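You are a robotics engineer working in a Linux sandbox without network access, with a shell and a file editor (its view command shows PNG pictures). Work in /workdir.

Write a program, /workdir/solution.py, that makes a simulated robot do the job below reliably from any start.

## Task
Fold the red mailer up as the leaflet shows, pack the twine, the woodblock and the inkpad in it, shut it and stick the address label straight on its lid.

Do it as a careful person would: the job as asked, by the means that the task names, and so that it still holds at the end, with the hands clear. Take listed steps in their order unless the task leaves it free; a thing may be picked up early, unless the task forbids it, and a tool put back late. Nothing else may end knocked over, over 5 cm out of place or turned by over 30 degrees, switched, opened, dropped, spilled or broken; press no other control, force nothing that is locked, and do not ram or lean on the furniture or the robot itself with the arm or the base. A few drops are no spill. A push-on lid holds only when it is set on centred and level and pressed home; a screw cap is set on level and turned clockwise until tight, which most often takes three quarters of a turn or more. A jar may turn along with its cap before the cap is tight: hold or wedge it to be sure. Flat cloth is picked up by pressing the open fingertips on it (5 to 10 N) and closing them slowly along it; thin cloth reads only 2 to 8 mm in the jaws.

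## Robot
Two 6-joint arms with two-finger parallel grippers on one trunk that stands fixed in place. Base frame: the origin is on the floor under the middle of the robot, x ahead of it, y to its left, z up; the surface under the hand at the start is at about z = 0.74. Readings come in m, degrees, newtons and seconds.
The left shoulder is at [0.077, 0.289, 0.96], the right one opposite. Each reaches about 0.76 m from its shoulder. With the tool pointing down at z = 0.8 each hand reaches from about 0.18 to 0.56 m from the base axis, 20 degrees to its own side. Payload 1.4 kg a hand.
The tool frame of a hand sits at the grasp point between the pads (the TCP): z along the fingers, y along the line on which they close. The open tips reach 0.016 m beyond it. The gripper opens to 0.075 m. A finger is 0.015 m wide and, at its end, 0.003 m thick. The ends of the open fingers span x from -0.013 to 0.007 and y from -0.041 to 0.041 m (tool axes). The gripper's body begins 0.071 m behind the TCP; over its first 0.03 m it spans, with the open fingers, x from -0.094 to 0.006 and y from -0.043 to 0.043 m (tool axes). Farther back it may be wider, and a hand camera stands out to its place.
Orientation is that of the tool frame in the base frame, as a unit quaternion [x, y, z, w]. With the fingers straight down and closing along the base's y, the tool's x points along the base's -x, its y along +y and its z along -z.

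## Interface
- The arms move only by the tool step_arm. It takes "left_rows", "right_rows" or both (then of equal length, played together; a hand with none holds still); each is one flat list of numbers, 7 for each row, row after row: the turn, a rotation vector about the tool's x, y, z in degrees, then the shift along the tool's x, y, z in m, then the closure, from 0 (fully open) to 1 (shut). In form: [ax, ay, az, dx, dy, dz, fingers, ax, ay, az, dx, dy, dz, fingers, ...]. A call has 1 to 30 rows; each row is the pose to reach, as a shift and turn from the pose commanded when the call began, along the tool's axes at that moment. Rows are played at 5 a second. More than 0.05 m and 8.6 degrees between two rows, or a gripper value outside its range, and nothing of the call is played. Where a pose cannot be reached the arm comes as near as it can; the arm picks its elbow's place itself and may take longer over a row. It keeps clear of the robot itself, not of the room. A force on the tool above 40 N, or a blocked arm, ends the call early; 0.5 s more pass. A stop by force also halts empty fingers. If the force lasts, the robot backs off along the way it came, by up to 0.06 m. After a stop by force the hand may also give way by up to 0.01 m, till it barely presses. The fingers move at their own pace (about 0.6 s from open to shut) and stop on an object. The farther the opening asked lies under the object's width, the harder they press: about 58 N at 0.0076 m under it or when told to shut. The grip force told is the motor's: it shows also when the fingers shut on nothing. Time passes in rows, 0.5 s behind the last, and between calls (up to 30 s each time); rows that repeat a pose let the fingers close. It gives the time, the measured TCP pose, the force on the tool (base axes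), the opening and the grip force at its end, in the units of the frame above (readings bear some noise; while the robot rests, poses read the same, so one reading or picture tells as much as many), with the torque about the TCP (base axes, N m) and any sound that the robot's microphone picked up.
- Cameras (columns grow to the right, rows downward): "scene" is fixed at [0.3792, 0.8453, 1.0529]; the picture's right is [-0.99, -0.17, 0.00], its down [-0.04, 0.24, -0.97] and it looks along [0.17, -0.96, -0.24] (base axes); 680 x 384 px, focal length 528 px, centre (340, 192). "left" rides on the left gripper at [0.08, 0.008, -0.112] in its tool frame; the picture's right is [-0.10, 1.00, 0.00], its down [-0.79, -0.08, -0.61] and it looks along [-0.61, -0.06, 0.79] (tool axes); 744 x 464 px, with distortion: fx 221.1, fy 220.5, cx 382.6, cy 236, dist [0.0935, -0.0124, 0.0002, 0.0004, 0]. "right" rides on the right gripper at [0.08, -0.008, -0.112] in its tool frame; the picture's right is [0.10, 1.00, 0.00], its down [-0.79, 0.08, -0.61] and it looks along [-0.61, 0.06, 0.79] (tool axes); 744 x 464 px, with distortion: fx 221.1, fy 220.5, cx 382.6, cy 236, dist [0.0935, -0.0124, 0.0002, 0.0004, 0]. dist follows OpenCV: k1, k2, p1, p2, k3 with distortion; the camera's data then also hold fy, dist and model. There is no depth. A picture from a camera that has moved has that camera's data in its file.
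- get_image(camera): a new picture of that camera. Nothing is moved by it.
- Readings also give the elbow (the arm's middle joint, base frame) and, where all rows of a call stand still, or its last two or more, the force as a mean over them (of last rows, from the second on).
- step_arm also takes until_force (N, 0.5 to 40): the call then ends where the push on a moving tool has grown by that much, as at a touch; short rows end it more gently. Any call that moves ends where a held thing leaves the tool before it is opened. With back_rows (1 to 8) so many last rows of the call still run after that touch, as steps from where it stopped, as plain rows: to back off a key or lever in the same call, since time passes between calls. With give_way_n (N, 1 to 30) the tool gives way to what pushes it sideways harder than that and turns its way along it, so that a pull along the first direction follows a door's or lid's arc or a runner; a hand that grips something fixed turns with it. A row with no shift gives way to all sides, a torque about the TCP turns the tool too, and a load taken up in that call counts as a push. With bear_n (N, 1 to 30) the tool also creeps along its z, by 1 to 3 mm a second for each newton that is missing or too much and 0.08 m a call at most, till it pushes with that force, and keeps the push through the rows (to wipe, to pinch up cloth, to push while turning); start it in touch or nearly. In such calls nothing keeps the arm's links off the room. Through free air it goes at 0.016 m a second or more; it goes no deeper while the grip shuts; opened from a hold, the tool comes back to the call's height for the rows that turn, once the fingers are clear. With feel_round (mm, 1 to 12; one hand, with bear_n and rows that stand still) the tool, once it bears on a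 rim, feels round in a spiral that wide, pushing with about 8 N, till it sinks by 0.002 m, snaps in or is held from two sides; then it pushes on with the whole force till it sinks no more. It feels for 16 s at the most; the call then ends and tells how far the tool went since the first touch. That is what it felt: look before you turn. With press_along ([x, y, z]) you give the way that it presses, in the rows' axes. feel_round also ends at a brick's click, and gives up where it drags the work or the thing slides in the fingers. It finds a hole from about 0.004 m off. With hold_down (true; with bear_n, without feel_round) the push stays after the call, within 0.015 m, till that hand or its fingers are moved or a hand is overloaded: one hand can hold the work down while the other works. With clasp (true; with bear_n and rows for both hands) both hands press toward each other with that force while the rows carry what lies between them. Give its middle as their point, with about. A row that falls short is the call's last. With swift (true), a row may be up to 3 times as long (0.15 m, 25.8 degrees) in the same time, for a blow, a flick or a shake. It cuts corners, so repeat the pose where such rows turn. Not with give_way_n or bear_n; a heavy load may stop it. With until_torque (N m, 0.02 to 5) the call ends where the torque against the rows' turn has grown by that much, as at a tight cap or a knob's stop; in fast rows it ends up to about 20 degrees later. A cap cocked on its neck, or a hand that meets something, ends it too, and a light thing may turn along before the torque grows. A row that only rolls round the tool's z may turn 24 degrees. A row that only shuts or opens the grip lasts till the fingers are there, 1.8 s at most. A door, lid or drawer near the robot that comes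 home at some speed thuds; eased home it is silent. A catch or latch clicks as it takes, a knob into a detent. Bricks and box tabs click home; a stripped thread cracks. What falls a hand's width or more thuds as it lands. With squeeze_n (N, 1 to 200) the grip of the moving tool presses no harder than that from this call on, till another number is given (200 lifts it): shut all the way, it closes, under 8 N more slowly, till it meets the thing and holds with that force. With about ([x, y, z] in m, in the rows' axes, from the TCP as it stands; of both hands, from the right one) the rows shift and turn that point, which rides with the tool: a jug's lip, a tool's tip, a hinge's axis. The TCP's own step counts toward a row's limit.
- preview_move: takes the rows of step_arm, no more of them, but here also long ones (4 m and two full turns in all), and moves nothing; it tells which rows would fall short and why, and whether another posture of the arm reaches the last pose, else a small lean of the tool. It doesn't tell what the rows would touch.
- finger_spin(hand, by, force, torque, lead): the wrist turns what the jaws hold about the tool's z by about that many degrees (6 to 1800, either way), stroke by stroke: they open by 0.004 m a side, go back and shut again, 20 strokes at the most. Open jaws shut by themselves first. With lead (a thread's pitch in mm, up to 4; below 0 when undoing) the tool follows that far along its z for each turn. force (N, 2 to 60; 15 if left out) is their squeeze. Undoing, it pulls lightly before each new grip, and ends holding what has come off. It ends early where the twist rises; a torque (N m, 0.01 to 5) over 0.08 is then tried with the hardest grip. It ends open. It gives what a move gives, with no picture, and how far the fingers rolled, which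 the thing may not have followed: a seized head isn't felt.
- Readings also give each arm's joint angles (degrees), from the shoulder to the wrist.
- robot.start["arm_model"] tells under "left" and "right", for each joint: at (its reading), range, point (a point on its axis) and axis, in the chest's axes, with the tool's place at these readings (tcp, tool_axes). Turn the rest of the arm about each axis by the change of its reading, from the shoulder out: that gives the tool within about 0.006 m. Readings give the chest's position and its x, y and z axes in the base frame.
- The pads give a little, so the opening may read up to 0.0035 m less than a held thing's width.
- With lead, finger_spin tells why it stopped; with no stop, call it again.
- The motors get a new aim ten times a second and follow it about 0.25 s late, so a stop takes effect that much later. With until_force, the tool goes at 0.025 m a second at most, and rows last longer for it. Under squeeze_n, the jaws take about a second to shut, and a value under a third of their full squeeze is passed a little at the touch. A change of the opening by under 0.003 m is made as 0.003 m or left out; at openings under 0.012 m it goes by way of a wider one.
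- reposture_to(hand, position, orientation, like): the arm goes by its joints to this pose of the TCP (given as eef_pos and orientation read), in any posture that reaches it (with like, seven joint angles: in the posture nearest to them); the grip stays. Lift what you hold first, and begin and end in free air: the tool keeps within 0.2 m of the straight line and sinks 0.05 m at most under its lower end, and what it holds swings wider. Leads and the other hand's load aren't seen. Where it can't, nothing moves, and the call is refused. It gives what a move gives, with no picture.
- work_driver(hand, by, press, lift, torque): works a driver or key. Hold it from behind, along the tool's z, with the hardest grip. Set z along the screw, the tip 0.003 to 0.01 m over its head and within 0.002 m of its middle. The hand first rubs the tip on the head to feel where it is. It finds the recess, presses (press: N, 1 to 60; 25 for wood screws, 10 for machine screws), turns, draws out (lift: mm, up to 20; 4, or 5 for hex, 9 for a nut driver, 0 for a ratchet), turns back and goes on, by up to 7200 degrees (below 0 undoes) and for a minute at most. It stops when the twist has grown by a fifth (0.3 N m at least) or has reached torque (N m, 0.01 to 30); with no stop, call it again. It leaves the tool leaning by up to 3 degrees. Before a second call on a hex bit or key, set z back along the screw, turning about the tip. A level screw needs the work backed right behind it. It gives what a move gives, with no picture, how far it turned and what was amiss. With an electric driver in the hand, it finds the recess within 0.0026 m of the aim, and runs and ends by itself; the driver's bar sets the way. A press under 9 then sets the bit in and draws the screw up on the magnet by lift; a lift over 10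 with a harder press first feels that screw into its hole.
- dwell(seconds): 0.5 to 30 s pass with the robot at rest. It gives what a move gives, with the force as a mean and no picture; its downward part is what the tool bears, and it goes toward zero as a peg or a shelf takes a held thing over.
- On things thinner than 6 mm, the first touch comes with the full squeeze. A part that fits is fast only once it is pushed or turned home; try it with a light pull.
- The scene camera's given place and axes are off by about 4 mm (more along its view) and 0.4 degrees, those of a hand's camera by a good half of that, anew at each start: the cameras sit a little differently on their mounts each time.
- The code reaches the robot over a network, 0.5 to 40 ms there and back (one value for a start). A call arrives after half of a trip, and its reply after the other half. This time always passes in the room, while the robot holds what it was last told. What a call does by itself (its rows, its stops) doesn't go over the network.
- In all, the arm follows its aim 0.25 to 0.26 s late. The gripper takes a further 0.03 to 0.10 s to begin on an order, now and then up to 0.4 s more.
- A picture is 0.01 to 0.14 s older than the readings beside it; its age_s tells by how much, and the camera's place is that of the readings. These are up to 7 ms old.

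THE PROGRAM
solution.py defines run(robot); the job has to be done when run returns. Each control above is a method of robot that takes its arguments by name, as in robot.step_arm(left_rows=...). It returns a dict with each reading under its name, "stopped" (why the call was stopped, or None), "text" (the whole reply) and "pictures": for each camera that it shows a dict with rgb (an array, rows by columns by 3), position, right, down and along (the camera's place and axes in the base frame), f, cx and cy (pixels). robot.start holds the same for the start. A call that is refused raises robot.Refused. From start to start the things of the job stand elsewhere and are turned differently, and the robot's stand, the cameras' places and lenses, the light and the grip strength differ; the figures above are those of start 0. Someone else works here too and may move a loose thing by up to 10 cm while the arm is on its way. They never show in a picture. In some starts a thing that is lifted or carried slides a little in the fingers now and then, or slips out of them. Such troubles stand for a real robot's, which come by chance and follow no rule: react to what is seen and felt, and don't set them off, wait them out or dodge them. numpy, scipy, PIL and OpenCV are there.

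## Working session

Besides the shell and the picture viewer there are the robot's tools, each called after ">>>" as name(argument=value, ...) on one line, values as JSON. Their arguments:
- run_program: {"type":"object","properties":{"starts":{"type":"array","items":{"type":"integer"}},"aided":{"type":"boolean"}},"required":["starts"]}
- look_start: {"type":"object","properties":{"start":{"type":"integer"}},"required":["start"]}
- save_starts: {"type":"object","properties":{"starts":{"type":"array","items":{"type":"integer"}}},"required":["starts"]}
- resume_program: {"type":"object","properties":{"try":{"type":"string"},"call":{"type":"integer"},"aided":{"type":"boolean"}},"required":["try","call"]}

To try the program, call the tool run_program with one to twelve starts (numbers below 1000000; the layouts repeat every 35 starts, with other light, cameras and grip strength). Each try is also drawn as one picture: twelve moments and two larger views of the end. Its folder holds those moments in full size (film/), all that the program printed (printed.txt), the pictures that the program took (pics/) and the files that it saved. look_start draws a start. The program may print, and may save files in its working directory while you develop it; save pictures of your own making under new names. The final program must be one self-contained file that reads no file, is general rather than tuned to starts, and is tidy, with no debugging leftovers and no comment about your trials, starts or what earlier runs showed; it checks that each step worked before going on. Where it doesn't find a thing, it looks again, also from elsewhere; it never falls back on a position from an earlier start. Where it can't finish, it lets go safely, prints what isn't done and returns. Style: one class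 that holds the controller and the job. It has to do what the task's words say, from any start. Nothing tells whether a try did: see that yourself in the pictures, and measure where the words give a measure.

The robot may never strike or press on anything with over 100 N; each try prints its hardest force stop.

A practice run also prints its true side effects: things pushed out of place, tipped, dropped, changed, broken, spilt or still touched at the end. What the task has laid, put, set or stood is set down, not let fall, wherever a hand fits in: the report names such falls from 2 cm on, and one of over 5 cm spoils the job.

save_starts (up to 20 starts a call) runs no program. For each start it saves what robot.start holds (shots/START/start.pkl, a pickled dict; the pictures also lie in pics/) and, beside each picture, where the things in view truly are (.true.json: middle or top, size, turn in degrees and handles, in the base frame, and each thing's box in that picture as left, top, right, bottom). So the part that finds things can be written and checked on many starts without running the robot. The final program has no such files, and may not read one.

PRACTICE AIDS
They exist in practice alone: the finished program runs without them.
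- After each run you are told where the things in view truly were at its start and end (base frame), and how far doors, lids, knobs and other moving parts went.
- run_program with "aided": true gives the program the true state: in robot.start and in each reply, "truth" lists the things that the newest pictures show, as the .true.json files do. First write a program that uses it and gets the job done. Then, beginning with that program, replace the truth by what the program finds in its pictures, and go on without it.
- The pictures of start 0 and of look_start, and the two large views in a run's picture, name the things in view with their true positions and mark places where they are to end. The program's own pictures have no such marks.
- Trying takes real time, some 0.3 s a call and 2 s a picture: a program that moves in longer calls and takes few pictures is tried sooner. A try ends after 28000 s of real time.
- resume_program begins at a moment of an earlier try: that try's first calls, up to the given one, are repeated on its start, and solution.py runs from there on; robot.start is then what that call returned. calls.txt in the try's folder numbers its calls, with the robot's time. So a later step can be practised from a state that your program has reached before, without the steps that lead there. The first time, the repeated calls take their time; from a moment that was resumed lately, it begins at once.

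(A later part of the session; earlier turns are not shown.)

```bash
cd /workdir; cat src/20_survey.py src/25_goods.py src/27_site.py
```

```text
    # ------------------------------------------------------------------ finding things

    def watch(self, hand, spot, distance=0.15):
        """Take a picture of a spot with a hand's camera, from where the mailer does not hide it."""
        tips = [pose(spot, hand_axes(heading, lean)) @ pose([-0.02, 0, -distance])
                for heading in range(-150, 151, 30) for lean in (-15, 0, 20, 40, 55)]
        frames, now = panel_frames(self.box(), self.angles()), inv(self.tip(hand))
        eyes = [apply(tip, camera_mount(hand)[:3, 3] - TIP) for tip in tips]
        patch = ground_grid(spot, 0.025, 0.025, spot[2])
        cost = [0.00004 * norm(turn_of(now @ tip)) - 0.02 * unit(eye - spot)[2]
                + 0.05 * (first_hit(frames, eye, patch)[1] < 0.9).mean() for tip, eye in zip(tips, eyes)]
        self.go(hand, tips[np.argmax(self.ease(hand, tips, OPEN).clip(None, 0.02) * 3 - cost)], OPEN)
        return self.view(hand)

    def flat_panels(self):
        return [name for name in PANELS if all(abs(self.angles()[crease]) < 3 for crease in lineage(name))]

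    def level(self, place):
        """The height of what a thing at a place lies on."""
        local = apply(inv(self.box()), [*place[:2], TABLE])
        return TABLE + CARD * any(beyond_outline(PANELS[name][3], local) < 0 for name in self.flat_panels())

    def in_mailer(self, place, half=(0.088, 0.057)):
        local = apply(inv(self.box()), [*place[:2], TABLE])
        return bool(self.seated) and (np.abs(local[:2]) < half).all()

    def spot(self, view, name, centre, half):
        """A thing's likeness and place in a picture. Finds off the table, or of another thing, are passed over."""
        view, ground = dict(view, rgb=view["rgb"].copy()), (self.level(centre), self.in_mailer(centre))
        for _ in GOODS:
            likeness, place = find_thing(view, name, np.array(centre), half, *ground)
            self.seen(name, likeness, place)  # dev
            rivals = [find_thing(view, other, place, 0.012, *ground)[0] for other in GOODS if other != name]
            if map_value(self.map["edge"], place) > -0.06 and likeness > max(rivals):
                return likeness, place
            patch = project(view, apply(placed(place, TABLE + 0.02), np.c_[oval(54, 54), np.zeros(18)]))
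            paint(view["rgb"], np.nan_to_num(patch), RED)
        return 0.0, place

    def locate(self, name):
        """Look for a thing where it was last seen, and then all over its side of the table."""
        hand, z = LEFT if name in GOODS else RIGHT, TABLE + THINGS[name][0]
        spots = [(0.45, -0.38), (0.28, -0.5), (0.6, -0.4), (0.12, -0.62)]
        if name in GOODS:
            spots = [self.box()[:2, 3], (0.45, 0.2), (0.3, 0.15), (0.62, 0.2), (0.3, -0.05), (0.58, 0.0)]
        for spot in [self.things[name][:2], *spots]:
            for distance, half in ((0.16, 0.17), (0.12, 0.06)):
                try:
                    likeness, place = self.spot(self.watch(hand, [*spot, z], distance), name, spot, half)
                except Trouble:
                    break
                if likeness < 0.42:
                    break
                expected = norm((place - self.things[name])[:2]) < 0.03
                if norm(place[:2] - spot) < 0.04 and likeness > (0.62 if expected and half < 0.1 else 0.72):
                    self.things[name] = place
                    return
                spot = place[:2]
        raise Trouble(f"the {name} is not to be seen")

    def survey(self):
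        """Find the blank, gauge both arms against its outline, and map the table with what lies on it."""
        views = [self.view(camera, picture) for camera, picture in self.robot.start["pictures"].items()]
        self.box_moved(15, 5, (0.42, 0, 0))
        self.park(*HANDS)
        views += [self.view(camera) for camera in (*HANDS, "scene")]
        share, place = find_blank(views[-3:])
        if share < 0.4:
            views = [self.watch(hand, [0.42, 0.1 * SIDE[hand], TABLE], 0.22) for hand in HANDS]
            share, place = find_blank(views)
        if share < 0.4:
            raise Trouble("the flat mailer is not to be seen")
        self.box_moved(15, 5, place)
        self.fit(views[-3:], 32)
        middle = np.array([0.385, np.clip(place[1], -0.08, 0.06), TABLE])
        for hand in HANDS:
            for x, y, z, heading, lean, tilt in GAUGING:
                side = SIDE[hand]
                self.move(hand, pose(middle + [x, side * y, z], hand_axes(side * heading, lean, side * tilt)), None)
                views.append(self.view(hand))
                self.fit(views[-1:], 20)
            self.park(hand)
        self.say('gauged')  # dev
        for view in views:
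            view["pose"] = self.camera_pose(view, self.x)
        for name, centre in (*((name, (0.47, 0.15)) for name in GOODS), ("label", (0.38, -0.42))):
            finds = [find_thing(view, name, np.array(centre), 0.33) for view in views[:6]
                     if view["camera"] != (RIGHT if name in GOODS else LEFT)]
            support = [sum(max(likeness - 0.5, 0) for likeness, other in finds if np.hypot(*(other - place)[:2]) < 0.025)
                       for _, place in finds]
            self.things[name] = finds[np.argmax(support)][1]
            self.seen(name, max(support), self.things[name])  # dev
            if max(support) < 0.55:
                self.locate(name)
        feeder = placed(self.things["label"], TABLE + 0.0375) @ pose([0, 0.031, 0])
        self.blocks["feeder"] = feeder, np.array([0.06, 0.072, 0.038])
        known = (blank_gap(self.box(), MAP) < 0.02) | (norm(MAP - feeder[:3, 3], axis=-1) < 0.15)
        for name in GOODS:
            known |= norm(MAP[..., :2] - self.things[name][:2], axis=-1) < 0.05
        self.map = map_table(views, np.array([self.box()[:2, 3], *(self.things[name][:2] for name in GOODS)]), known)
        self.show_map(views)  # dev

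    # ------------------------------------------------------------------ handling the goods

    def hold(self, place, turn, lean):
        """The fingertip pose that holds one of the goods at a place."""
        return placed(place, self.level(place) + 0.01) @ pose(R=hand_axes(turn, lean)) @ pose([0.002, 0, 0.005])

    def best_hold(self, name, place, lean, turns, spare):
        """The room that the best way to hold a thing at a place leaves, and its turn."""
        gap, tips = GOODS[name][0] + spare, [self.hold(place, turn, lean) for turn in turns]
        room = np.minimum(self.ease(LEFT, tips, gap, (name, "table", *self.flat_panels())),
                          self.ease(LEFT, [raised(tip, 0.04) for tip in tips], gap, (name, "table")))
        return room.max(), turns[room.argmax()]

    def best_transfer(self, name, goal, headings):
        """The room that the best way to take a thing to a place leaves, with its turn, lean and last heading."""
        ways = []
        for lean in (20, 14, 26, 6, 34, -5, 45, 52):
            first, turn = self.best_hold(name, self.things[name], lean, GOODS[name][1], self.spare(name))
            last, heading = self.best_hold(name, goal, lean, headings, 0.007)
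            ways.append((min(first, 0.012) + min(last, 0.012) - 0.005 * (lean > 40), first, turn, lean, heading))
        return max(ways, key=lambda way: way[0])[1:]

    def spare(self, name):
        """How much wider than a thing the fingers open to pick it up."""
        return 0.012 if self.in_mailer(self.things[name]) else 0.026

    def drag(self, name, toward):
        """Close the fingers anyhow on a thing that cannot be gripped squarely, and slide it toward a spot."""
        place, gap = self.things[name], min(GOODS[name][0] + 1.5 * self.spare(name), OPEN)
        way = np.array([*(toward[:2] - place[:2]), 0])
        shift = pose(way * min(1, 0.08 / norm(way)))
        out = place[:2] - arm_base(LEFT)[:2]
        spot = place[:2] - unit(out) * np.clip(norm(out) - 0.69, 0, 0.018)
        tips = [pose([*spot + 0.00017 * lean * cos_sin(place[2] + turn), self.level(place) + 0.006 + 0.0005 * abs(tilt)],
                     hand_axes(place[2] + turn, lean, tilt))
                for turn in range(0, 360, 15) for lean in (-15, 5, 20, 35, 44, 51, 56) for tilt in (-15, 0, 15)]
        ease = np.min([self.ease(LEFT, [T @ tip for tip in tips], gap, (name, "table", *self.flat_panels()))
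                       for T in (pose(), pose(0.025 * UP), shift)], axis=0)
        tip = tips[np.argmax(ease.clip(None, 0.015) - [0.5 * tip[2, 3] + 0.005 * tip[2, 2] for tip in tips])]
        self.note('drag', name, '%.3f' % ease.max())  # dev
        self.go(LEFT, raised(tip, 0.025), gap)
        self.move(LEFT, raised(tip, 0.004), speed=0.1)
        self.settle(LEFT, tip)
        self.fingers(LEFT, 0.02)
        self.say('drag grip', hands=[LEFT])  # dev
        self.note('   tip', 1000 * (self.tip(LEFT)[:3, 3] - [*place[:2], TABLE]), 100 * tip[:3, 2], 100 * tip[:3, 1])  # dev
        self.move(LEFT, shift @ raised(self.aim(LEFT), 0.003), speed=0.08)
        self.move(LEFT, (None, gap), None, raised(self.aim(LEFT), 0.05), speed=0.12)
        self.things[name][:2] += shift[:2, 3]

    def pick_up(self, name, turn, lean):
        """Grip a thing, after a last look from just above it, and lift it. Returns whether it is in the hand."""
        width, turns, _ = GOODS[name]
        self.go(LEFT, raised(self.hold(self.things[name], turn, lean), 0.05), width + self.spare(name))
        if not self.in_mailer(self.things[name]):
            likeness, place = self.spot(self.view(LEFT), name, self.things[name], 0.03)
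            change = wrap(place[2] - self.things[name][2], turns[1]) * (name != "twine")
            if likeness < 0.5 or abs(change) > 25:
                return False
            self.things[name] = np.array([*place[:2], self.things[name][2] + change])
        tip = self.hold(self.things[name], turn, lean)
        self.move(LEFT, raised(tip, 0.025), raised(tip, 0.004), speed=0.1)
        self.settle(LEFT, tip)
        self.fingers(LEFT, width - 0.011)
        self.say('gripped', hands=[LEFT])  # dev
        self.move(LEFT, raised(tip, 0.035), speed=0.1, carrying=True)
        self.say('lifted', hands=[LEFT])  # dev
        return self.holds(name)

    def holds(self, name):
        return abs(self.now["left_finger_gap"] - GOODS[name][0]) < 0.008 and self.now["left_grip_force"] > 8

    def put_down(self, name, tip):
        """Lower a thing to a pose and let go of it. Returns whether it was held all the way."""
        for height in (0.024, 0.008):
            if self.move(LEFT, self.ahead(LEFT, raised(tip, height)), speed=0.08, carrying=True) and height > 0.02:
                self.settle(LEFT, raised(tip, height))
        self.move(LEFT, self.ahead(LEFT, raised(tip, -0.002)), speed=0.04)
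        held = self.holds(name)
        self.say('down', hands=[LEFT])  # dev
        self.move(LEFT, (None, GOODS[name][0] + 0.007), None, raised(self.aim(LEFT), 0.06), speed=0.12)
        return held

    def transfer(self, name, turn, lean, goal):
        """Take a thing to a new place. goal: gives the fingertips' pose there from the present estimate."""
        height = 0.07 if self.seated and not self.in_mailer(self.things[name]) else 0.035
        held = self.pick_up(name, turn, lean)
        if held:
            way = self.route(LEFT, raised(goal(), height), GOODS[name][0], but=[name], load=(-0.012, 0.028))
            held = self.move(LEFT, *way, speed=0.2, carrying=True) or self.holds(name)
        if held:
            if self.seated:
                self.recheck(mm=2)
            self.move(LEFT, raised(goal(), height), carrying=True)
            held = self.put_down(name, goal())
        else:
            self.say('lost', hands=[LEFT])  # dev
            self.let_go(LEFT, GOODS[name][0] + 0.012, 0.02)
        self.things[name][:2] = self.tip(LEFT)[:2, 3]
        return held

    def set_aside(self, name, room):
        """Move a thing to a handy spot. room: for each map cell, how far it is from where the thing must not be."""
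        for other in GOODS:
            if other != name:
                room = np.minimum(room, norm(MAP[..., :2] - self.things[other][:2], axis=-1) - 0.035)
        reach = norm(MAP - arm_base(LEFT) * [1, 1, 0] - TABLE * UP, axis=-1)
        safe = np.min([self.map["edge"] - 0.03, self.map["low"] - 0.08, MAP[..., 0] - 0.26, 0.66 - reach], axis=0)
        room = np.where(safe > 0, room, -1)
        for _ in range(7):
            self.locate(name)
            merit = room.clip(None, 0.052) - 0.03 * norm(MAP[..., :2] - self.things[name][:2], axis=-1)
            spot = MAP[np.unravel_index((merit - 0.15 * (np.abs(reach - 0.38) - 0.1).clip(0)).argmax(), merit.shape)]
            goal = (*spot[:2], 0)
            ease, turn, lean, heading = self.best_transfer(name, goal, range(-90, 91, 30))
            self.note('aside', name, spot[:2] * 1000, 'room %.3f ease %.3f' % (map_value(room, spot), ease), turn, lean, heading)  # dev
            if ease < 0.004:
                self.drag(name, np.array([0.4, 0.22]))
            elif self.transfer(name, turn, lean, lambda: self.hold(goal, heading, lean)):
                self.things[name][2] = heading - turn
                return
        raise Trouble(f"the {name} could not be moved")

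    def pack(self, name):
        def slot():
            return place_of(self.box() @ pose(np.divide([*GOODS[name][2], 0], 1000)))

        self.park(RIGHT)
        set_down = False
        for attempt in range(8):
            self.locate(name)
            self.recheck()
            ease, turn, lean, _ = self.best_transfer(name, slot(), [90])
            self.note('pack', name, 'ease %.3f' % ease, turn, lean)  # dev
            clear_of_flaps = self.in_mailer(self.things[name], np.array([0.072, 0.055]) - GOODS[name][0] / 2)
            if clear_of_flaps and (set_down or ease < 0 or attempt > 4):
                return
            set_down = False
            if ease > (0 if self.in_mailer(self.things[name]) else 0.004):
                set_down = self.transfer(name, turn, lean, lambda: self.hold(slot(), 90, lean))
            elif self.in_mailer(self.things[name]):
                self.drag(name, slot())
            else:
                beside = apply(inv(self.box()), MAP)
                self.set_aside(name, np.maximum(np.abs(beside[..., 0]) - 0.13, -beside[..., 1] - 0.1))
        raise Trouble(f"the {name} could not be packed")

    # ------------------------------------------------------------------ laying the blank ready

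    def card_room(self, box, outline, shifts=np.zeros((1, 3))):
        """How far an outline of the mailer stays from fixed things, at a pose and shifted from it."""
        rim = apply(box, outline) + shifts[:, None]
        feeder = block_gap(np.concatenate([rim, 0 * rim[..., :1]], -1), *self.blocks["feeder"])
        return np.minimum(feeder, map_value(self.map["low"], rim)).min(1)

    def site_balls(self, place, poses):
        return np.array([arm_balls(hand, self.at(*station, placed(place)), 0.02)
                         for hand in HANDS for station in poses[hand]])

    def choose_site(self, usual, poses, outline, supports):
        """The place near the usual one that leaves the hands room for some poses and the mailer on the table."""
        best = -np.inf, None
        shifts = [np.array([x, y, yaw]) for x in np.arange(-0.12, 0.055, 0.01) for y in np.arange(-0.21, 0.22, 0.015)
                  for yaw in range(-35, 21, 5)]
        for cost, shift in sorted((np.sqrt(norm(shift * [0.2, 0.08, 0.0006]) * 0.01), tuple(shift)) for shift in shifts):
            if 0.025 - cost < best[0]:
                break
            place = np.add(usual, shift)
            box = placed(place)
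            room = min(0.025, self.card_room(box, outline)[0],
                       map_value(self.map["edge"], apply(box, np.c_[supports, np.zeros(len(supports))] / 1000)).min())
            if room - cost > best[0]:
                room = min(room, *(gaps.min() for gaps in self.room_gaps(self.site_balls(place, poses)).values()))
            if room - cost > best[0]:
                room = min(room, *(0.002 * self.margin(hand, self.at(*station, box))
                                   for hand in HANDS for station in poses[hand]))
            if room - cost > best[0]:
                best = room - cost, place
        self.note('site', best[1] * [1000, 1000, 1], '%.3f' % best[0])  # dev
        return best[1]

    def plan_slide(self, goal):
        """Poses of the flat blank, in small steps to a place, that keep it on the table and off other things."""
        start = place_of(self.box())
        first, last = (apply(placed(place), HUB) for place in (start, goal))
        shifts, short = ground_grid((0, 0), 0.12, 0.015, 0).reshape(-1, 3), wrap(goal[2] - start[2])
        goods = np.array([placed(self.things[name])[:3, 3] for name in GOODS])
        plans = []
        for turn in [short] + [short - 360 * np.sign(short)] * int(abs(short) > 140):
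            count = int(max(abs(turn) / 10, norm(last - first) / 0.03)) + 1
            path, merits, shift = [], [], np.zeros(3)
            for i in range(1, count + 1):
                hub = first + (last - first) * i / count
                box = placed([*hub[:2], start[2] + turn * i / count], TABLE + CARD / 2) @ pose(-HUB)
                room = np.min([self.card_room(box, FLAT, shifts), map_value(self.map["edge"], hub + shifts) - 0.06,
                               0.1 - np.abs(hub[0] + shifts[:, 0] - 0.42)], axis=0)
                merit = (room.clip(None, 0.025) + 0.15 * blank_gap(box, goods - shifts[:, None]).clip(-0.02, 0.045).sum(1)
                         - 0.03 * norm(shifts, axis=1) - 0.04 * norm(shifts - shift, axis=1)
                         - (norm(shifts, axis=1) > 0.04 * (count - i) + 1e-6))
                shift = shifts[merit.argmax()]
                path.append(pose(shift) @ box)
                merits.append(merit.max())
            plans.append((min(merits) + np.mean(merits) - 0.0001 * abs(turn), path))
        return max(plans, key=lambda plan: plan[0])[1]

    def slide(self, path, spots):
        """Bear on two spots of the mailer and slide it along as many of some poses as both hands can follow."""
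        path = [self.box(), *path]

        def bearing(hand, point):
            out = (point - arm_base(hand))[:2]
            lean = np.interp(norm(out), (0.25, 0.34, 0.49, 0.6), (-3, 9, 11, 36))
            return pose(point, rot(np.cross([*unit(out), 0], UP), lean) @ hand_axes(-15 * SIDE[hand], 0, -8 * SIDE[hand]))

        tracks = {hand: [] for hand in HANDS}
        for hand in HANDS:
            for spot in spots:
                track = []
                for box in path[:8]:
                    tip = bearing(hand, apply(box, np.divide(spot, 1000)))
                    balls, out = arm_balls(hand, tip, 0), (tip[:3, 3] - arm_base(hand))[:2]
                    digs_in = track and norm(out) > 0.515 and unit(out) @ unit((tip - track[-1][0])[:2, 3] + 1e-6) > 0.3
                    if (digs_in or map_value(self.map["edge"], tip[:3, 3]) < 0.025 or self.margin(hand, tip) < 10
                            or min(gaps.min() for gaps in self.room_gaps(balls).values()) < 0.015):
                        break
                    track.append((tip, balls))
                tracks[hand].append(track)
        best = 0, None
        for left in tracks[LEFT]:
            for right in tracks[RIGHT]:
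                pairs = []
                for (a, own), (b, other) in zip(left, right):
                    if a[1, 3] - b[1, 3] < 0.08 or ball_gap(own, other).min() < 0.035:
                        break
                    pairs.append((a, b))
                if len(pairs) > 1:
                    a, b = (tip[:3, 3] for tip in pairs[0])
                    merit = (len(pairs) - 1) * min(norm(a - b), 0.26) - 0.1 * abs(a[0] + b[0] - 0.8)
                    best = max(best, (merit + 1, pairs), key=lambda entry: entry[0])
        if best[1] is None:
            raise Trouble("the hands cannot both reach the mailer")
        strokes = {}
        for hand, tips in zip(HANDS, zip(*best[1])):
            if ball_gap(arm_balls(hand, tips[0], 0), arm_balls(OTHER[hand], self.tip(OTHER[hand]), 0)).min() < 0.04:
                self.park(OTHER[hand])
            self.go(hand, raised(tips[0], 0.015))
            strokes[hand] = [raised(tips[0], -0.002), self.pushing(hand, tips[0], -9 * UP), None]
            strokes[hand] += [self.pushing(hand, b, 5 * unit(b[:3, 3] - a[:3, 3] + 1e-6) - 9 * UP)
                              for a, b in zip(tips, tips[1:])]
        self.play(strokes, speed=0.08, in_step=True)
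        self.say('slid', hands=HANDS)  # dev
        self.lift(*HANDS, height=0.06)
        self.box_moved(10, 4, place_of(path[len(best[1]) - 1]))
        self.look_anew()

    def look_anew(self):
        """Look with all cameras; a blank that is still flat is sought all over the table."""
        if not self.seated:
            share, place = find_blank([self.view(camera) for camera in (*HANDS, "scene")])
            self.box_moved(8, 4, place if share > 0.5 else None)
        self.look(*HANDS, "scene")

    def lies_at(self, place, slack=1.0):
        miss = place_of(self.box()) - place
        return np.hypot(*miss[:2]) < 0.012 * slack and abs(wrap(miss[2])) < 4 * slack

    def lay_ready(self):
        """Choose where to fold, clear the goods out of the way and slide the blank there."""
        self.sites = {name: self.choose_site(*site) for name, site in SITES.items()}
        boxes = [placed(place) for place in self.sites.values()]
        boxes = [blend(a, b, t) for a, b in zip(boxes, boxes[1:-1]) for t in np.linspace(0, 1, 7)]
        flaps = [norm((np.abs(apply(inv(box), MAP)[..., :2]) - [0.212, 0.06]).clip(0), axis=-1) for box in boxes]
        balls = np.concatenate([self.site_balls(self.sites[name], site[1]) for name, site in SITES.items()]).reshape(-1, 4)
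        low = [norm(MAP[..., :2] - (x, y), axis=-1) - r for x, y, z, r in balls if z - r < TABLE + 0.026]
        room = np.min([blank_gap(box, MAP) for box in self.plan_slide(self.sites["walls"])] + flaps + low, axis=0)
        for name in sorted(GOODS, key=lambda name: map_value(room, self.things[name])):
            if map_value(room, self.things[name]) < 0.036:
                self.set_aside(name, np.minimum(room, blank_gap(self.box(), MAP)))
        self.park(LEFT)
        self.look_anew()
        for attempt in range(14):
            if self.lies_at(self.sites["walls"], max(1, attempt / 7)):
                return
            self.slide(self.plan_slide(self.sites["walls"]), BLANK_SPOTS)
        raise Trouble("the blank would not slide into place")
```

```bash
cd /workdir; cat src/50_shut.py src/70_work.py src/80_dev.py src/90_main.py
```

```text
    # ------------------------------------------------------------------ shutting

    def on_lid(self, lid, x=56, y=0):
        """Fingertips that come from the side to a point on the lid."""
        return self.at([x, y, 71], *((180, 60) if self.mirror > 0 else (0, -60)), 0, lid)

    def at_wing(self, angle, radius, gap, lid, off=4):
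        """Fingertips with a gap (mm), of which the front one is behind a wing that is folded by an angle."""
        c, s = cos_sin(angle)
        return self.on_lid(lid, 77 + radius * c + off * s, -radius * s + off * c + gap / 2)

    def at_tuck(self, angle, radius, lid, off=3):
        """Fingertips behind the tuck flap that is folded by an angle. They roll along with it."""
        c, s = cos_sin(angle)
        point = self.at([0, -radius * s + off * c, 110 + radius * c + off * s], frame=lid)[:3, 3]
        return pose(point, self.at([0, 0, 0], 180, 25, np.interp(angle, (0, 114), (15, -40)))[:3, :3])

    def push_flap(self, hand, pushes):
        """Push on a flap (fingertip pose, gap, force) while the other hand holds the lid against it."""
        holder = OTHER[hand]
        calm = self.aim(holder)
        self.play({hand: [(self.pushing(hand, tip, force), gap) for tip, gap, force in pushes],
                   holder: [self.pushing(holder, calm, -0.8 * force, tip[:3, 3]) for tip, _, force in pushes]},
                  speed=0.07, in_step=True)
        return calm

    def fold_wing(self, hand):
        """Fold a wing flat onto the lid and pinch it there, so that it later springs back to just past square."""
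        self.mirror, name = -SIDE[hand], f"{hand} wing"
        for force in (3.5, 5, 6):
            self.go(hand, self.at_wing(0, 41, 0, self.lid(), 22))
            self.recheck((name, -10, 120))
            lid = self.lid()
            calm = self.push_flap(hand, [(self.at_wing(angle, radius, gap, lid), gap / 1000,
                                          -force * lid[:3, :2] @ (cos_sin(90 - angle) * [self.mirror, 1]))
                                         for angle, radius, gap in WING_STROKE])
            self.say('folded', hands=HANDS)  # dev
            self.play({hand: [(self.on_lid(lid), 0.012), None], OTHER[hand]: [calm]}, speed=0.05)
            self.fingers(hand, 0)
            self.say('pinch', hands=[hand])  # dev
            if 0.003 < self.now[f"{hand}_finger_gap"] < 0.007:
                self.expect(name, 172, 2)
                return
            self.let_go(hand, 0.03, 0.09)
        raise Trouble(f"the {name} would not fold")

    def fold_wings(self):
        """Fold both wings and, holding the lid by the left one, lower it until the box takes the right one in."""
        self.mirror = 1
        self.park(LEFT)
        turn = self.on_lid(self.lid(-9))[:3, :3]
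        self.grip_card(RIGHT, lambda: pose(self.on_lid(self.lid())[:3, 3], turn), 0.055, 0.085)
        self.things = {"label": self.things["label"]}
        self.move(RIGHT, self.pushing(RIGHT, self.on_lid(self.lid(8)), -4 * UP), None)
        self.expect("lid", 6, 3)
        self.fold_wing(LEFT)
        grip = self.on_lid(pose())
        self.let_go(RIGHT, 0.04, 0.09)
        self.move(LEFT, self.pushing(LEFT, self.lid() @ grip, -4 * UP))
        for seconds in (6, 15):
            self.fold_wing(RIGHT)
            self.wait(seconds)
            self.let_go(RIGHT, 0.014, 0.07)
            self.expect("right wing", 100, 5)
            self.recheck(("right wing", 40, 125))
            if self.angles()["right wing"] > 88:
                break
        self.move(LEFT, *[self.pushing(LEFT, self.lid(angle) @ grip, -4 * UP) for angle in (20, 32, 44, 55)], speed=0.06)
        self.say('lowered', hands=[LEFT])  # dev
        self.expect("lid", 53, 4)
        self.go(RIGHT, self.at_tuck(0, 44, self.lid(), 22))
        self.recheck(mm=4)

    def tuck_in(self):
        """Fold the tuck flap, lead it in behind the front wall and press the lid down."""
        lid = self.lid()
        grip = inv(lid) @ self.tip(LEFT)
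        self.note('grip', 1000 * grip[:3, 3], turn_of(inv(pose(R=hand_axes(180, -60))) @ grip))  # dev

        def held():
            return self.tip(LEFT) @ inv(grip)

        calm = self.push_flap(RIGHT, [(self.at_tuck(angle, radius, lid), 0, -force * lid[:3, 1:3] @ cos_sin(angle))
                                      for angle, radius, force in TUCK_STROKE])
        self.wait(2)
        self.say('over', hands=HANDS)  # dev
        self.play({LEFT: [calm], RIGHT: [self.at_tuck(124, 32, lid)]}, speed=0.06)
        self.move(RIGHT, self.ahead(RIGHT, self.at_tuck(124, 32, held())))
        self.say('tuck', hands=HANDS)  # dev
        for angle in (9, 6, 5):
            lower = held() @ pose(R=rot("x", angle))
            self.play({LEFT: [lower @ inv(held()) @ self.aim(LEFT)],
                       RIGHT: [self.ahead(RIGHT, self.at_tuck(104 + 2 * angle, 31, lower))]}, speed=0.04)
            self.say('lower', hands=HANDS)  # dev
        self.move(RIGHT, *[pose(self.way([0, -0.025, z])) @ self.tip(RIGHT) for z in (0.015, 0.05)])
        self.say('off')  # dev
        self.expect("lid", 72, 3)
        self.expect("tuck", 100, 4)
        self.go(RIGHT, self.at([86, -10, 120], 180, 25))
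        self.recheck(mm=6)
        wall = self.at([86, -10, 60], 180, 25)
        self.press(RIGHT, wall, 15)
        self.move(LEFT, (self.tip(LEFT), 0.012), None, self.tip(LEFT) @ pose([0, 0, -0.06]), speed=0.06)
        self.say('out')  # dev

        def on_top(angle, off=0):
            return pose(self.at([20, 2 + off, 92], frame=self.lid(angle))[:3, 3], wall[:3, :3])

        self.move(RIGHT, raised(wall, 0.09), on_top(55, 20))
        self.move(RIGHT, on_top(72), on_top(80), on_top(90), self.pushing(RIGHT, on_top(91), -4 * UP), speed=0.05)
        self.wait(4)
        self.say('pressed', hands=[RIGHT])  # dev
        self.move(RIGHT, on_top(90, 60), speed=0.08)
        for crease, angle, spread in (("lid", 90, 3), ("tuck", 90, 1), ("left wing", 98, 1), ("front", 89, 1)):
            self.expect(crease, angle, spread)
        self.recheck(("lid", 45, 93))
        if self.angles()["lid"] < 82:
            raise Trouble("the lid would not stay shut")

    # ------------------------------------------------------------------ labelling

    def on_label(self, label, grip, y, z):
        """Fingertips that come in over an edge of the label: y is how far they are past it (mm), z their height."""
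        swing, heading, lean, tilt = grip
        return self.at([0, y, z], heading, lean, tilt if heading == 0 else -tilt, label @ LABEL_EDGES[swing][0])

    def label_spot(self, box):
        return box @ pose([0.018, 0, 0.0585])

    def plan_label(self):
        """The grip for taking the label, and a place of the mailer at which that grip can lay it on."""
        label, here = placed(self.things["label"], TABLE + 0.075), place_of(self.box())
        places = [here] + [np.array([x, 0.0, yaw]) for yaw in (-95, -80, -65, -50) for x in (0.44, 0.47)]
        best = -np.inf, None, None
        for swing, heading, lean in product(LABEL_EDGES, (0, 180), range(-60, 41, 10)):
            grips = [(swing, heading, lean, tilt) for tilt in (45, 38, 30)]
            taking = np.min([self.ease(RIGHT, [self.on_label(label, grip, y, z) for grip in grips], 0.03, ("feeder", "arm"))
                             for y, z in ((8, -3), (-12, 5), (12, 35))], axis=0)
            laying = [min(0.002 * self.margin(RIGHT, tip), block_gap(arm_balls(RIGHT, tip, 0), *TRUNK).min())
                      for tip in (self.on_label(self.label_spot(placed(place)), grips[1], 0, 6) for place in places)]
            for (grip, room), (place, other_room) in product(zip(grips, taking), zip(places, laying)):
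                merit = (min(room, other_room, 0.024) - 0.0003 * (45 - grip[3]) - 0.00012 * abs(lean) - 0.014 * (swing != 0)
                         - 0.006 * (place is not here) - 0.00002 * abs(place[2] - here[2]))
                if merit > best[0]:
                    best = merit, grip, place
        self.note('label plan', best)  # dev
        return best[1:]

    def take_label(self, grip):
        """Pinch the label's free end and peel it off the feeder. Gives the fingertips' pose on the label."""
        lower = pose([0, 0.008 if grip[1] == 0 else -0.008, 0])
        for _ in range(4):
            label = placed(self.things["label"], TABLE + 0.075)
            self.go(RIGHT, self.on_label(label, grip, -16, 14), 0.03)
            likeness, place = find_thing(self.view(RIGHT), "label", self.things["label"], 0.03)
            self.seen("label", likeness, place)  # dev
            if likeness < 0.55 or abs(wrap(place[2] - self.things["label"][2])) > 10:
                self.locate("label")
                continue
            label = placed(place, TABLE + 0.075)
            before, under = (self.on_label(label, grip, y, -2) @ lower for y in (-8, 7))
            self.move(RIGHT, before, speed=0.06)
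            self.settle(RIGHT, before)
            self.move(RIGHT, under @ inv(before) @ self.aim(RIGHT), speed=0.05)
            self.settle(RIGHT, under)
            self.move(RIGHT, (raised(self.aim(RIGHT) @ inv(lower), 0.005), 0), None, None, None, speed=0.05)
            self.say('pinched', hands=[RIGHT])  # dev
            pinched = inv(label) @ self.tip(RIGHT)
            self.note('pinch', 1000 * pinched[:3, 3])  # dev
            self.move(RIGHT, *[self.on_label(label, grip, y, z) for y, z in ((14, 15), (16, 35), (10, 60), (-5, 105))],
                      speed=0.04)
            if find_thing(self.view(RIGHT), "label", place, 0.012)[0] < 0.6:
                return pinched
        raise Trouble("the label would not come off its feeder")

    def lay_label(self, grip, pinched):
        """Set the label's far end on the lid, let the rest roll down, and pin it there while the fingers leave it."""
        edge, length = LABEL_EDGES[grip[0]]
        pinched = inv(edge) @ pinched
        free = length - pinched[1, 3]

        def laying(back, up):
            return self.label_spot(self.box()) @ edge @ pose([pinched[0, 3], length - back * free, up * free],
                                                             rot("x", 42 - grip[3]) @ pinched[:3, :3])

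        self.move(RIGHT, *self.route(RIGHT, raised(laying(0.59, 1), 0.034), 0, load=(0.04, 0.05)))
        self.recheck()
        self.move(RIGHT, laying(0.59, 1.06), speed=0.1)
        self.settle(RIGHT, laying(0.59, 1.06))
        trim = self.aim(RIGHT) @ inv(self.tip(RIGHT))
        self.move(RIGHT, *[trim @ laying(*station) for station in ((0.62, 0.76), (0.76, 0.53), (0.88, 0.29), (0.94, 0.13))],
                  None, speed=0.04)
        self.say('laid', hands=[RIGHT])  # dev
        self.recheck()
        self.press(LEFT, self.dabs([0.016 * edge[:2, 1]])[0], 7)
        self.say('pinned', hands=HANDS)  # dev
        opened = self.aim(RIGHT) @ pose([0, 0.005 if grip[1] == 0 else -0.005, 0])
        away = -self.way(edge[:3, 1])
        self.move(RIGHT, (opened, 0.016), None, None, pose(0.07 * away) @ opened, pose(0.08 * away + 0.05 * UP) @ opened,
                  speed=0.05)
        self.lift(LEFT)
        self.recheck()
        self.park(RIGHT)

    def dabs(self, points):
        """Poses of the left fingertips on points of the label, turned so that the arm has most room."""
        points = apply(self.label_spot(self.box()), np.c_[points, np.zeros(len(points))])
        turns = np.array([hand_axes(heading, lean, tilt) for heading in range(-150, 31, 30)
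                          for lean in (-15, 5, 25) for tilt in (-30, -15, 0, 15, 30)])
        ease = np.min([self.ease(LEFT, [pose(point, R) for R in turns], 0, PANELS)
                       for point in (*points, points[0] + 0.025 * UP)], axis=0)
        return [pose(point, turns[np.argmax(ease.clip(None, 0.03) - 0.02 * turns[:, 2, 2])]) for point in points]

    def stick_label(self):
        self.mirror = 1
        self.park(LEFT)
        self.locate("label")
        grip, place = self.plan_label()
        for _ in range(4):
            if abs(wrap(place_of(self.box())[2] - place[2])) > 5:
                self.slide([blend(self.box(), placed(place, TABLE + CARD / 2), t) for t in np.linspace(0.2, 1, 5)],
                           [(x, y, 60) for x in (-85, 85) for y in (-35, 0, 35)])
        self.park(LEFT)
        self.lay_label(grip, self.take_label(grip))
        dabs = self.dabs([(x, y) for y in (0.03, 0.01, -0.01, -0.028) for x in (-0.015, 0.015)])
        self.go(LEFT, raised(dabs[0], 0.025))
        self.move(LEFT, *[tip for dab in dabs for tip in
                          (raised(dab, 0.014), self.pushing(LEFT, dab, -4 * UP), None, None, raised(dab, 0.014))])
        self.say('dabbed')  # dev
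        self.lift(LEFT)
        view = self.watch(LEFT, self.label_spot(self.box())[:3, 3], 0.1)
        self.recheck()
        likeness, place = find_thing(view, "stuck label", self.box()[:3, 3], 0.06, TABLE + 0.06, True)
        self.seen("label", likeness, place)  # dev
        if likeness < 0.6 or abs(wrap(place[2] - place_of(self.box())[2], 180)) > 8:
            raise Trouble("the label does not lie straight on the lid")

    # ------------------------------------------------------------------ the job

    def steps(self):
        return [("find the things", self.survey),
                ("lay the blank ready", self.lay_ready),
                ("raise the front wall", self.raise_front),
                ("raise the back wall", self.raise_back),
                ("square both walls", self.square_walls),
                ("fold the right side", self.fold_right),
                ("fold the left side", self.fold_left),
                *[(f"pack the {name}", lambda name=name: self.pack(name)) for name in GOODS],
                ("fold the wings", self.fold_wings),
                ("shut the lid", self.tuck_in),
                ("stick the label on", self.stick_label)]

    def clear_hands(self):
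        for hand in HANDS:
            try:
                self.let_go(hand, max(self.now[f"{hand}_finger_gap"] + 0.01, 0.02), 0.03)
                self.park(hand)
            except (Trouble, self.robot.Refused) as trouble:
                print(f"The {hand} hand stays where it is: {trouble}.")

    def work(self):
        steps = self.steps()
        for index, (_, step) in enumerate(steps):
            try:
                step()
            except (Trouble, self.robot.Refused) as trouble:
                print(f"Stopped, as {trouble}. Not done: {', '.join(name for name, _ in steps[index:])}.")
                break
        self.clear_hands()

import pickle, base64, time, traceback, sys, io, zlib
np.set_printoptions(precision=0, suppress=True, linewidth=220, formatter={'float':lambda v:'%.0f'%v})
TRUE_NAME={'front':'front wall','back':'back wall','lid':'lid','tuck':'tuck flap'}
for _s in ('left','right'):
    TRUE_NAME.update({f'{_s} {a}':f'{_s} {b}' for a,b in {'front ear':'front ear','back ear':'back ear','outer':'outer wall','top':'wall top','inner':'inner wall','wing':'lid wing'}.items()})
SHORT={n:(n if ' ' not in n else n[0].upper()+n.split(' ',1)[1].replace('front ear','fe').replace('back ear','be')) for n in TRUE_NAME}
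def draw_model(view, frames, sc=1):
    im=np.ascontiguousarray(view['rgb'].clip(0,255).astype(np.uint8)[:,:,::-1])
    if sc!=1: im=cv2.resize(im,None,fx=sc,fy=sc,interpolation=cv2.INTER_CUBIC)
    P=np.array([apply(frames[n],p) for n,p in zip(EDGE_PANEL,EDGE_POINT)])
    vis=first_hit(frames,view['pose'][:3,3],P)[1]>0.97
    for u in project(view,P[vis]):
        if np.isfinite(u).all() and abs(u).max()<3000: cv2.circle(im,tuple((((u+.5)*sc-.5)*16).astype(int)),12,(255,255,0),-1,cv2.LINE_AA,4)
    return im
def where(n=2): return '<'.join(f.name for f in traceback.extract_stack()[::-1] if f.name not in ('where','move','play','step_arm','call','look','recheck','<lambda>','fingers','go','legs','<dictcomp>'))[:22]
class Tap:
    def __init__(s,robot,j): s.r=robot; s.j=j; s.start=robot.start; s.Refused=robot.Refused
    def __getattr__(s,name):
        def call(**k):
            o=getattr(s.r,name)(**k); j=s.j
            if name!='get_image': j.T={}
            j.T.update({t['name']:t for t in o.get('truth',[])}); j.TT.update(j.T)
            if name!='get_image':
                extra=[l for l in o['text'].split('\n') if not l.startswith(('left_','right_','chest','time_s')) and 'joints allow' not in l and 'so far' not in l and 'mean' not in l]
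                if extra: print('   !![%.0f]'%o['time_s'],' / '.join(extra).replace('the commanded pose is now the measured one','').replace('approached as far as the arm can','').replace('(the readings are from after the stop)','')[:200],where())
            return o
        return call
class Dev(Job):
    warn=False; n=0; stage=0; lastb=None
    def true_angles(self): return {n:self.T['red mailer '+t]['now'] for n,t in TRUE_NAME.items() if 'red mailer '+t in self.T}
    def note(self,*a): print('[%.0f]'%self.now['time_s'],*a)
    def seen(self,name,like,place):
        t=self.TT.get('address label' if name=='label' else name)
        e='' if not t else 'err %s %.0f z%.0f tilt%s'%(1000*(place[:2]-t['centre'][:2]),wrap(place[2]-t['yaw'],{'twine':1,'inkpad':90,'woodblock':180}.get(name,360)),1000*t['centre'][2],t['tilt'])
        self.note(' seen',name,'%.2f'%like,1000*place[:2],e)
    def view(self,camera,picture=None):
        v=super().view(camera,picture); self.n+=1; v['n']=self.n
        VIEWS.append({k:a for k,a in v.items() if k not in('rgb','straight','robot')}|{'jpg':cv2.imencode('.jpg',v['rgb'][:,:,::-1].clip(0,255).astype(np.uint8),[1,95])[1],'t':self.now['time_s'],'T':dict(self.T)})
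        return v
    def look(self,*c,scan=()):
        x0,c0=self.x.copy(),self.cov.copy()
        V=super().look(*c,scan=scan); m=self.T.get('red mailer'); A=self.true_angles(); e=self.angles()
        LOOKS.append(dict(n=[v['n'] for v in V],x0=x0,cov0=c0,x=self.x.copy(),scan=scan,T=dict(self.T),t=self.now['time_s'],where=where()))
        d=m and (place_of(self.box())-[*m['centre'][:2],m['yaw']])*[1000,1000,1]
        bad=' '.join('%s %.0f/%.0f'%(SHORT[n],e[n],a) for n,a in A.items() if abs(e[n]-a)>8 and 'top' not in n and 'inner' not in n or n in [s[0] for s in scan])
        if bad or m and (max(abs(d[:2]))>7 or abs(wrap(d[2]))>2): self.note(' look#%d'%V[0]['n'],where(),'err',d,bad)
        return V
    def show_map(self,V):
        O=np.array([sample(v['rgb'],project(v,MAP)) for v in V]); M=self.map
        im=np.take_along_axis(O,((O[...,0]-O[...,2])/(O.sum(-1)+30)*O[...,0]+.05*O[...,0]).argmax(0)[None,...,None],0)[0].clip(0,255).astype(np.uint8)[:,:,::-1].copy()
        im[abs(M['edge'])<.003]=255,0,0; im[abs(M['low']-.005)<.003]=0,160,0; im[abs(M['tall']+.005)<.003]=255,0,255
        cv2.imwrite('map.jpg',im.transpose(1,0,2)[::-1,::-1])
    def say(self,tag,hands=()):
        ang=self.true_angles(); m=self.T.get('red mailer')
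        new={n:a for n,a in ang.items() if abs(a-SHOWN.get(n,0))>1.4}; SHOWN.update(new)
        hs=''.join(' |%s %s F%s g%.1f/%.0f'%(h[0],1000*(inv(self.box())@self.tip(h))[:3,3],np.array(self.now[h+'_contact_force'])@self.box()[:3,:3],1000*self.now[h+'_finger_gap'],self.now[h+'_grip_force']) for h in hands)
        b=m and np.array([1000*m['centre'][0],1000*m['centre'][1],m['yaw'],m['tilt']]); nb=m and (self.lastb is None or abs(b-self.lastb).max()>2.5)
        if nb: self.lastb=b
        self.note(tag+':',' '.join('%s %.0f'%(SHORT[n],a) for n,a in new.items()),'|box %s'%b if nb else '',hs)
    def legs(self,h,st,sp):
        T=[x[0] if isinstance(x,tuple) else x for x in st]; T=[arm_angles(h,self.as_read(h,t)) for t in T if t is not None]
        if T and min(e[1] for e in T)<1: self.note('REACH',h,*min(T,key=lambda e:e[1]),where())
        return super().legs(h,st,sp)
    def save(self,tag):
        d={k:v for k,v in self.__dict__.items() if k not in('robot','now')}
        self.now=self.robot.dwell(seconds=0.5)
        pickle.dump((self.now['time_s'],d),open(f'ck_{tag}.pkl','wb'))
    def load(self):
        t=self.now['time_s']; tt,d=min(pickle.loads(zlib.decompress(base64.b64decode(SAVED))),key=lambda e:abs(e[0]-t))
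        self.__dict__.update(d)
    def chain(self,stop=99):
        for i,(name,step) in enumerate(self.steps()):
            if self.stage<=i<stop:
                self.note('=====',i,name,'real %.0f'%(time.time()-T0)); step(); self.stage=i+1; self.save('%02d'%(i+1))
        if stop==99: self.clear_hands(); self.note('DONE')
def run(robot):
    global T0
    j=Dev(robot); T0=time.time(); j.robot=Tap(robot,j); j.T={t['name']:t for t in robot.start.get('truth',[])}; j.TT=dict(j.T)
    if robot.start['time_s']>0.5: j.load()
    try: experiment(j)
    except Exception as e: j.note('EXC',repr(e),[f'{f.name}: {f.line[:60]}' for f in traceback.extract_tb(e.__traceback__)[1:] if f.name not in ('move','play','rows_to','chain','<dictcomp>')][-3:])
    for c in (*HANDS,'scene'): cv2.imwrite(f'end_{c}.jpg',draw_model(j.view(c),panel_frames(j.box(),j.angles())))
    SHOWN.clear(); j.say('END real %.0f'%(time.time()-T0))
    m=j.TT.get('red mailer')
    if m: print('  rel',*['%s %s %.0f t%d'%(n[:3],1000*apply(inv(placed([*m['centre'][:2],m['yaw']])),j.TT[n]['centre']),wrap(j.TT[n]['yaw']-m['yaw']),j.TT[n]['tilt']) for n in (*GOODS,'address label') if n in j.TT])
    pickle.dump((VIEWS,LOOKS),open('looks.pkl','wb'))
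    sys.stdout=_out; open('log.txt','w').write(_log.getvalue())
SHOWN={};VIEWS=[];LOOKS=[]
_out=sys.stdout;_log=sys.stdout=io.StringIO()

def run(robot):
    Job(robot).work()
```

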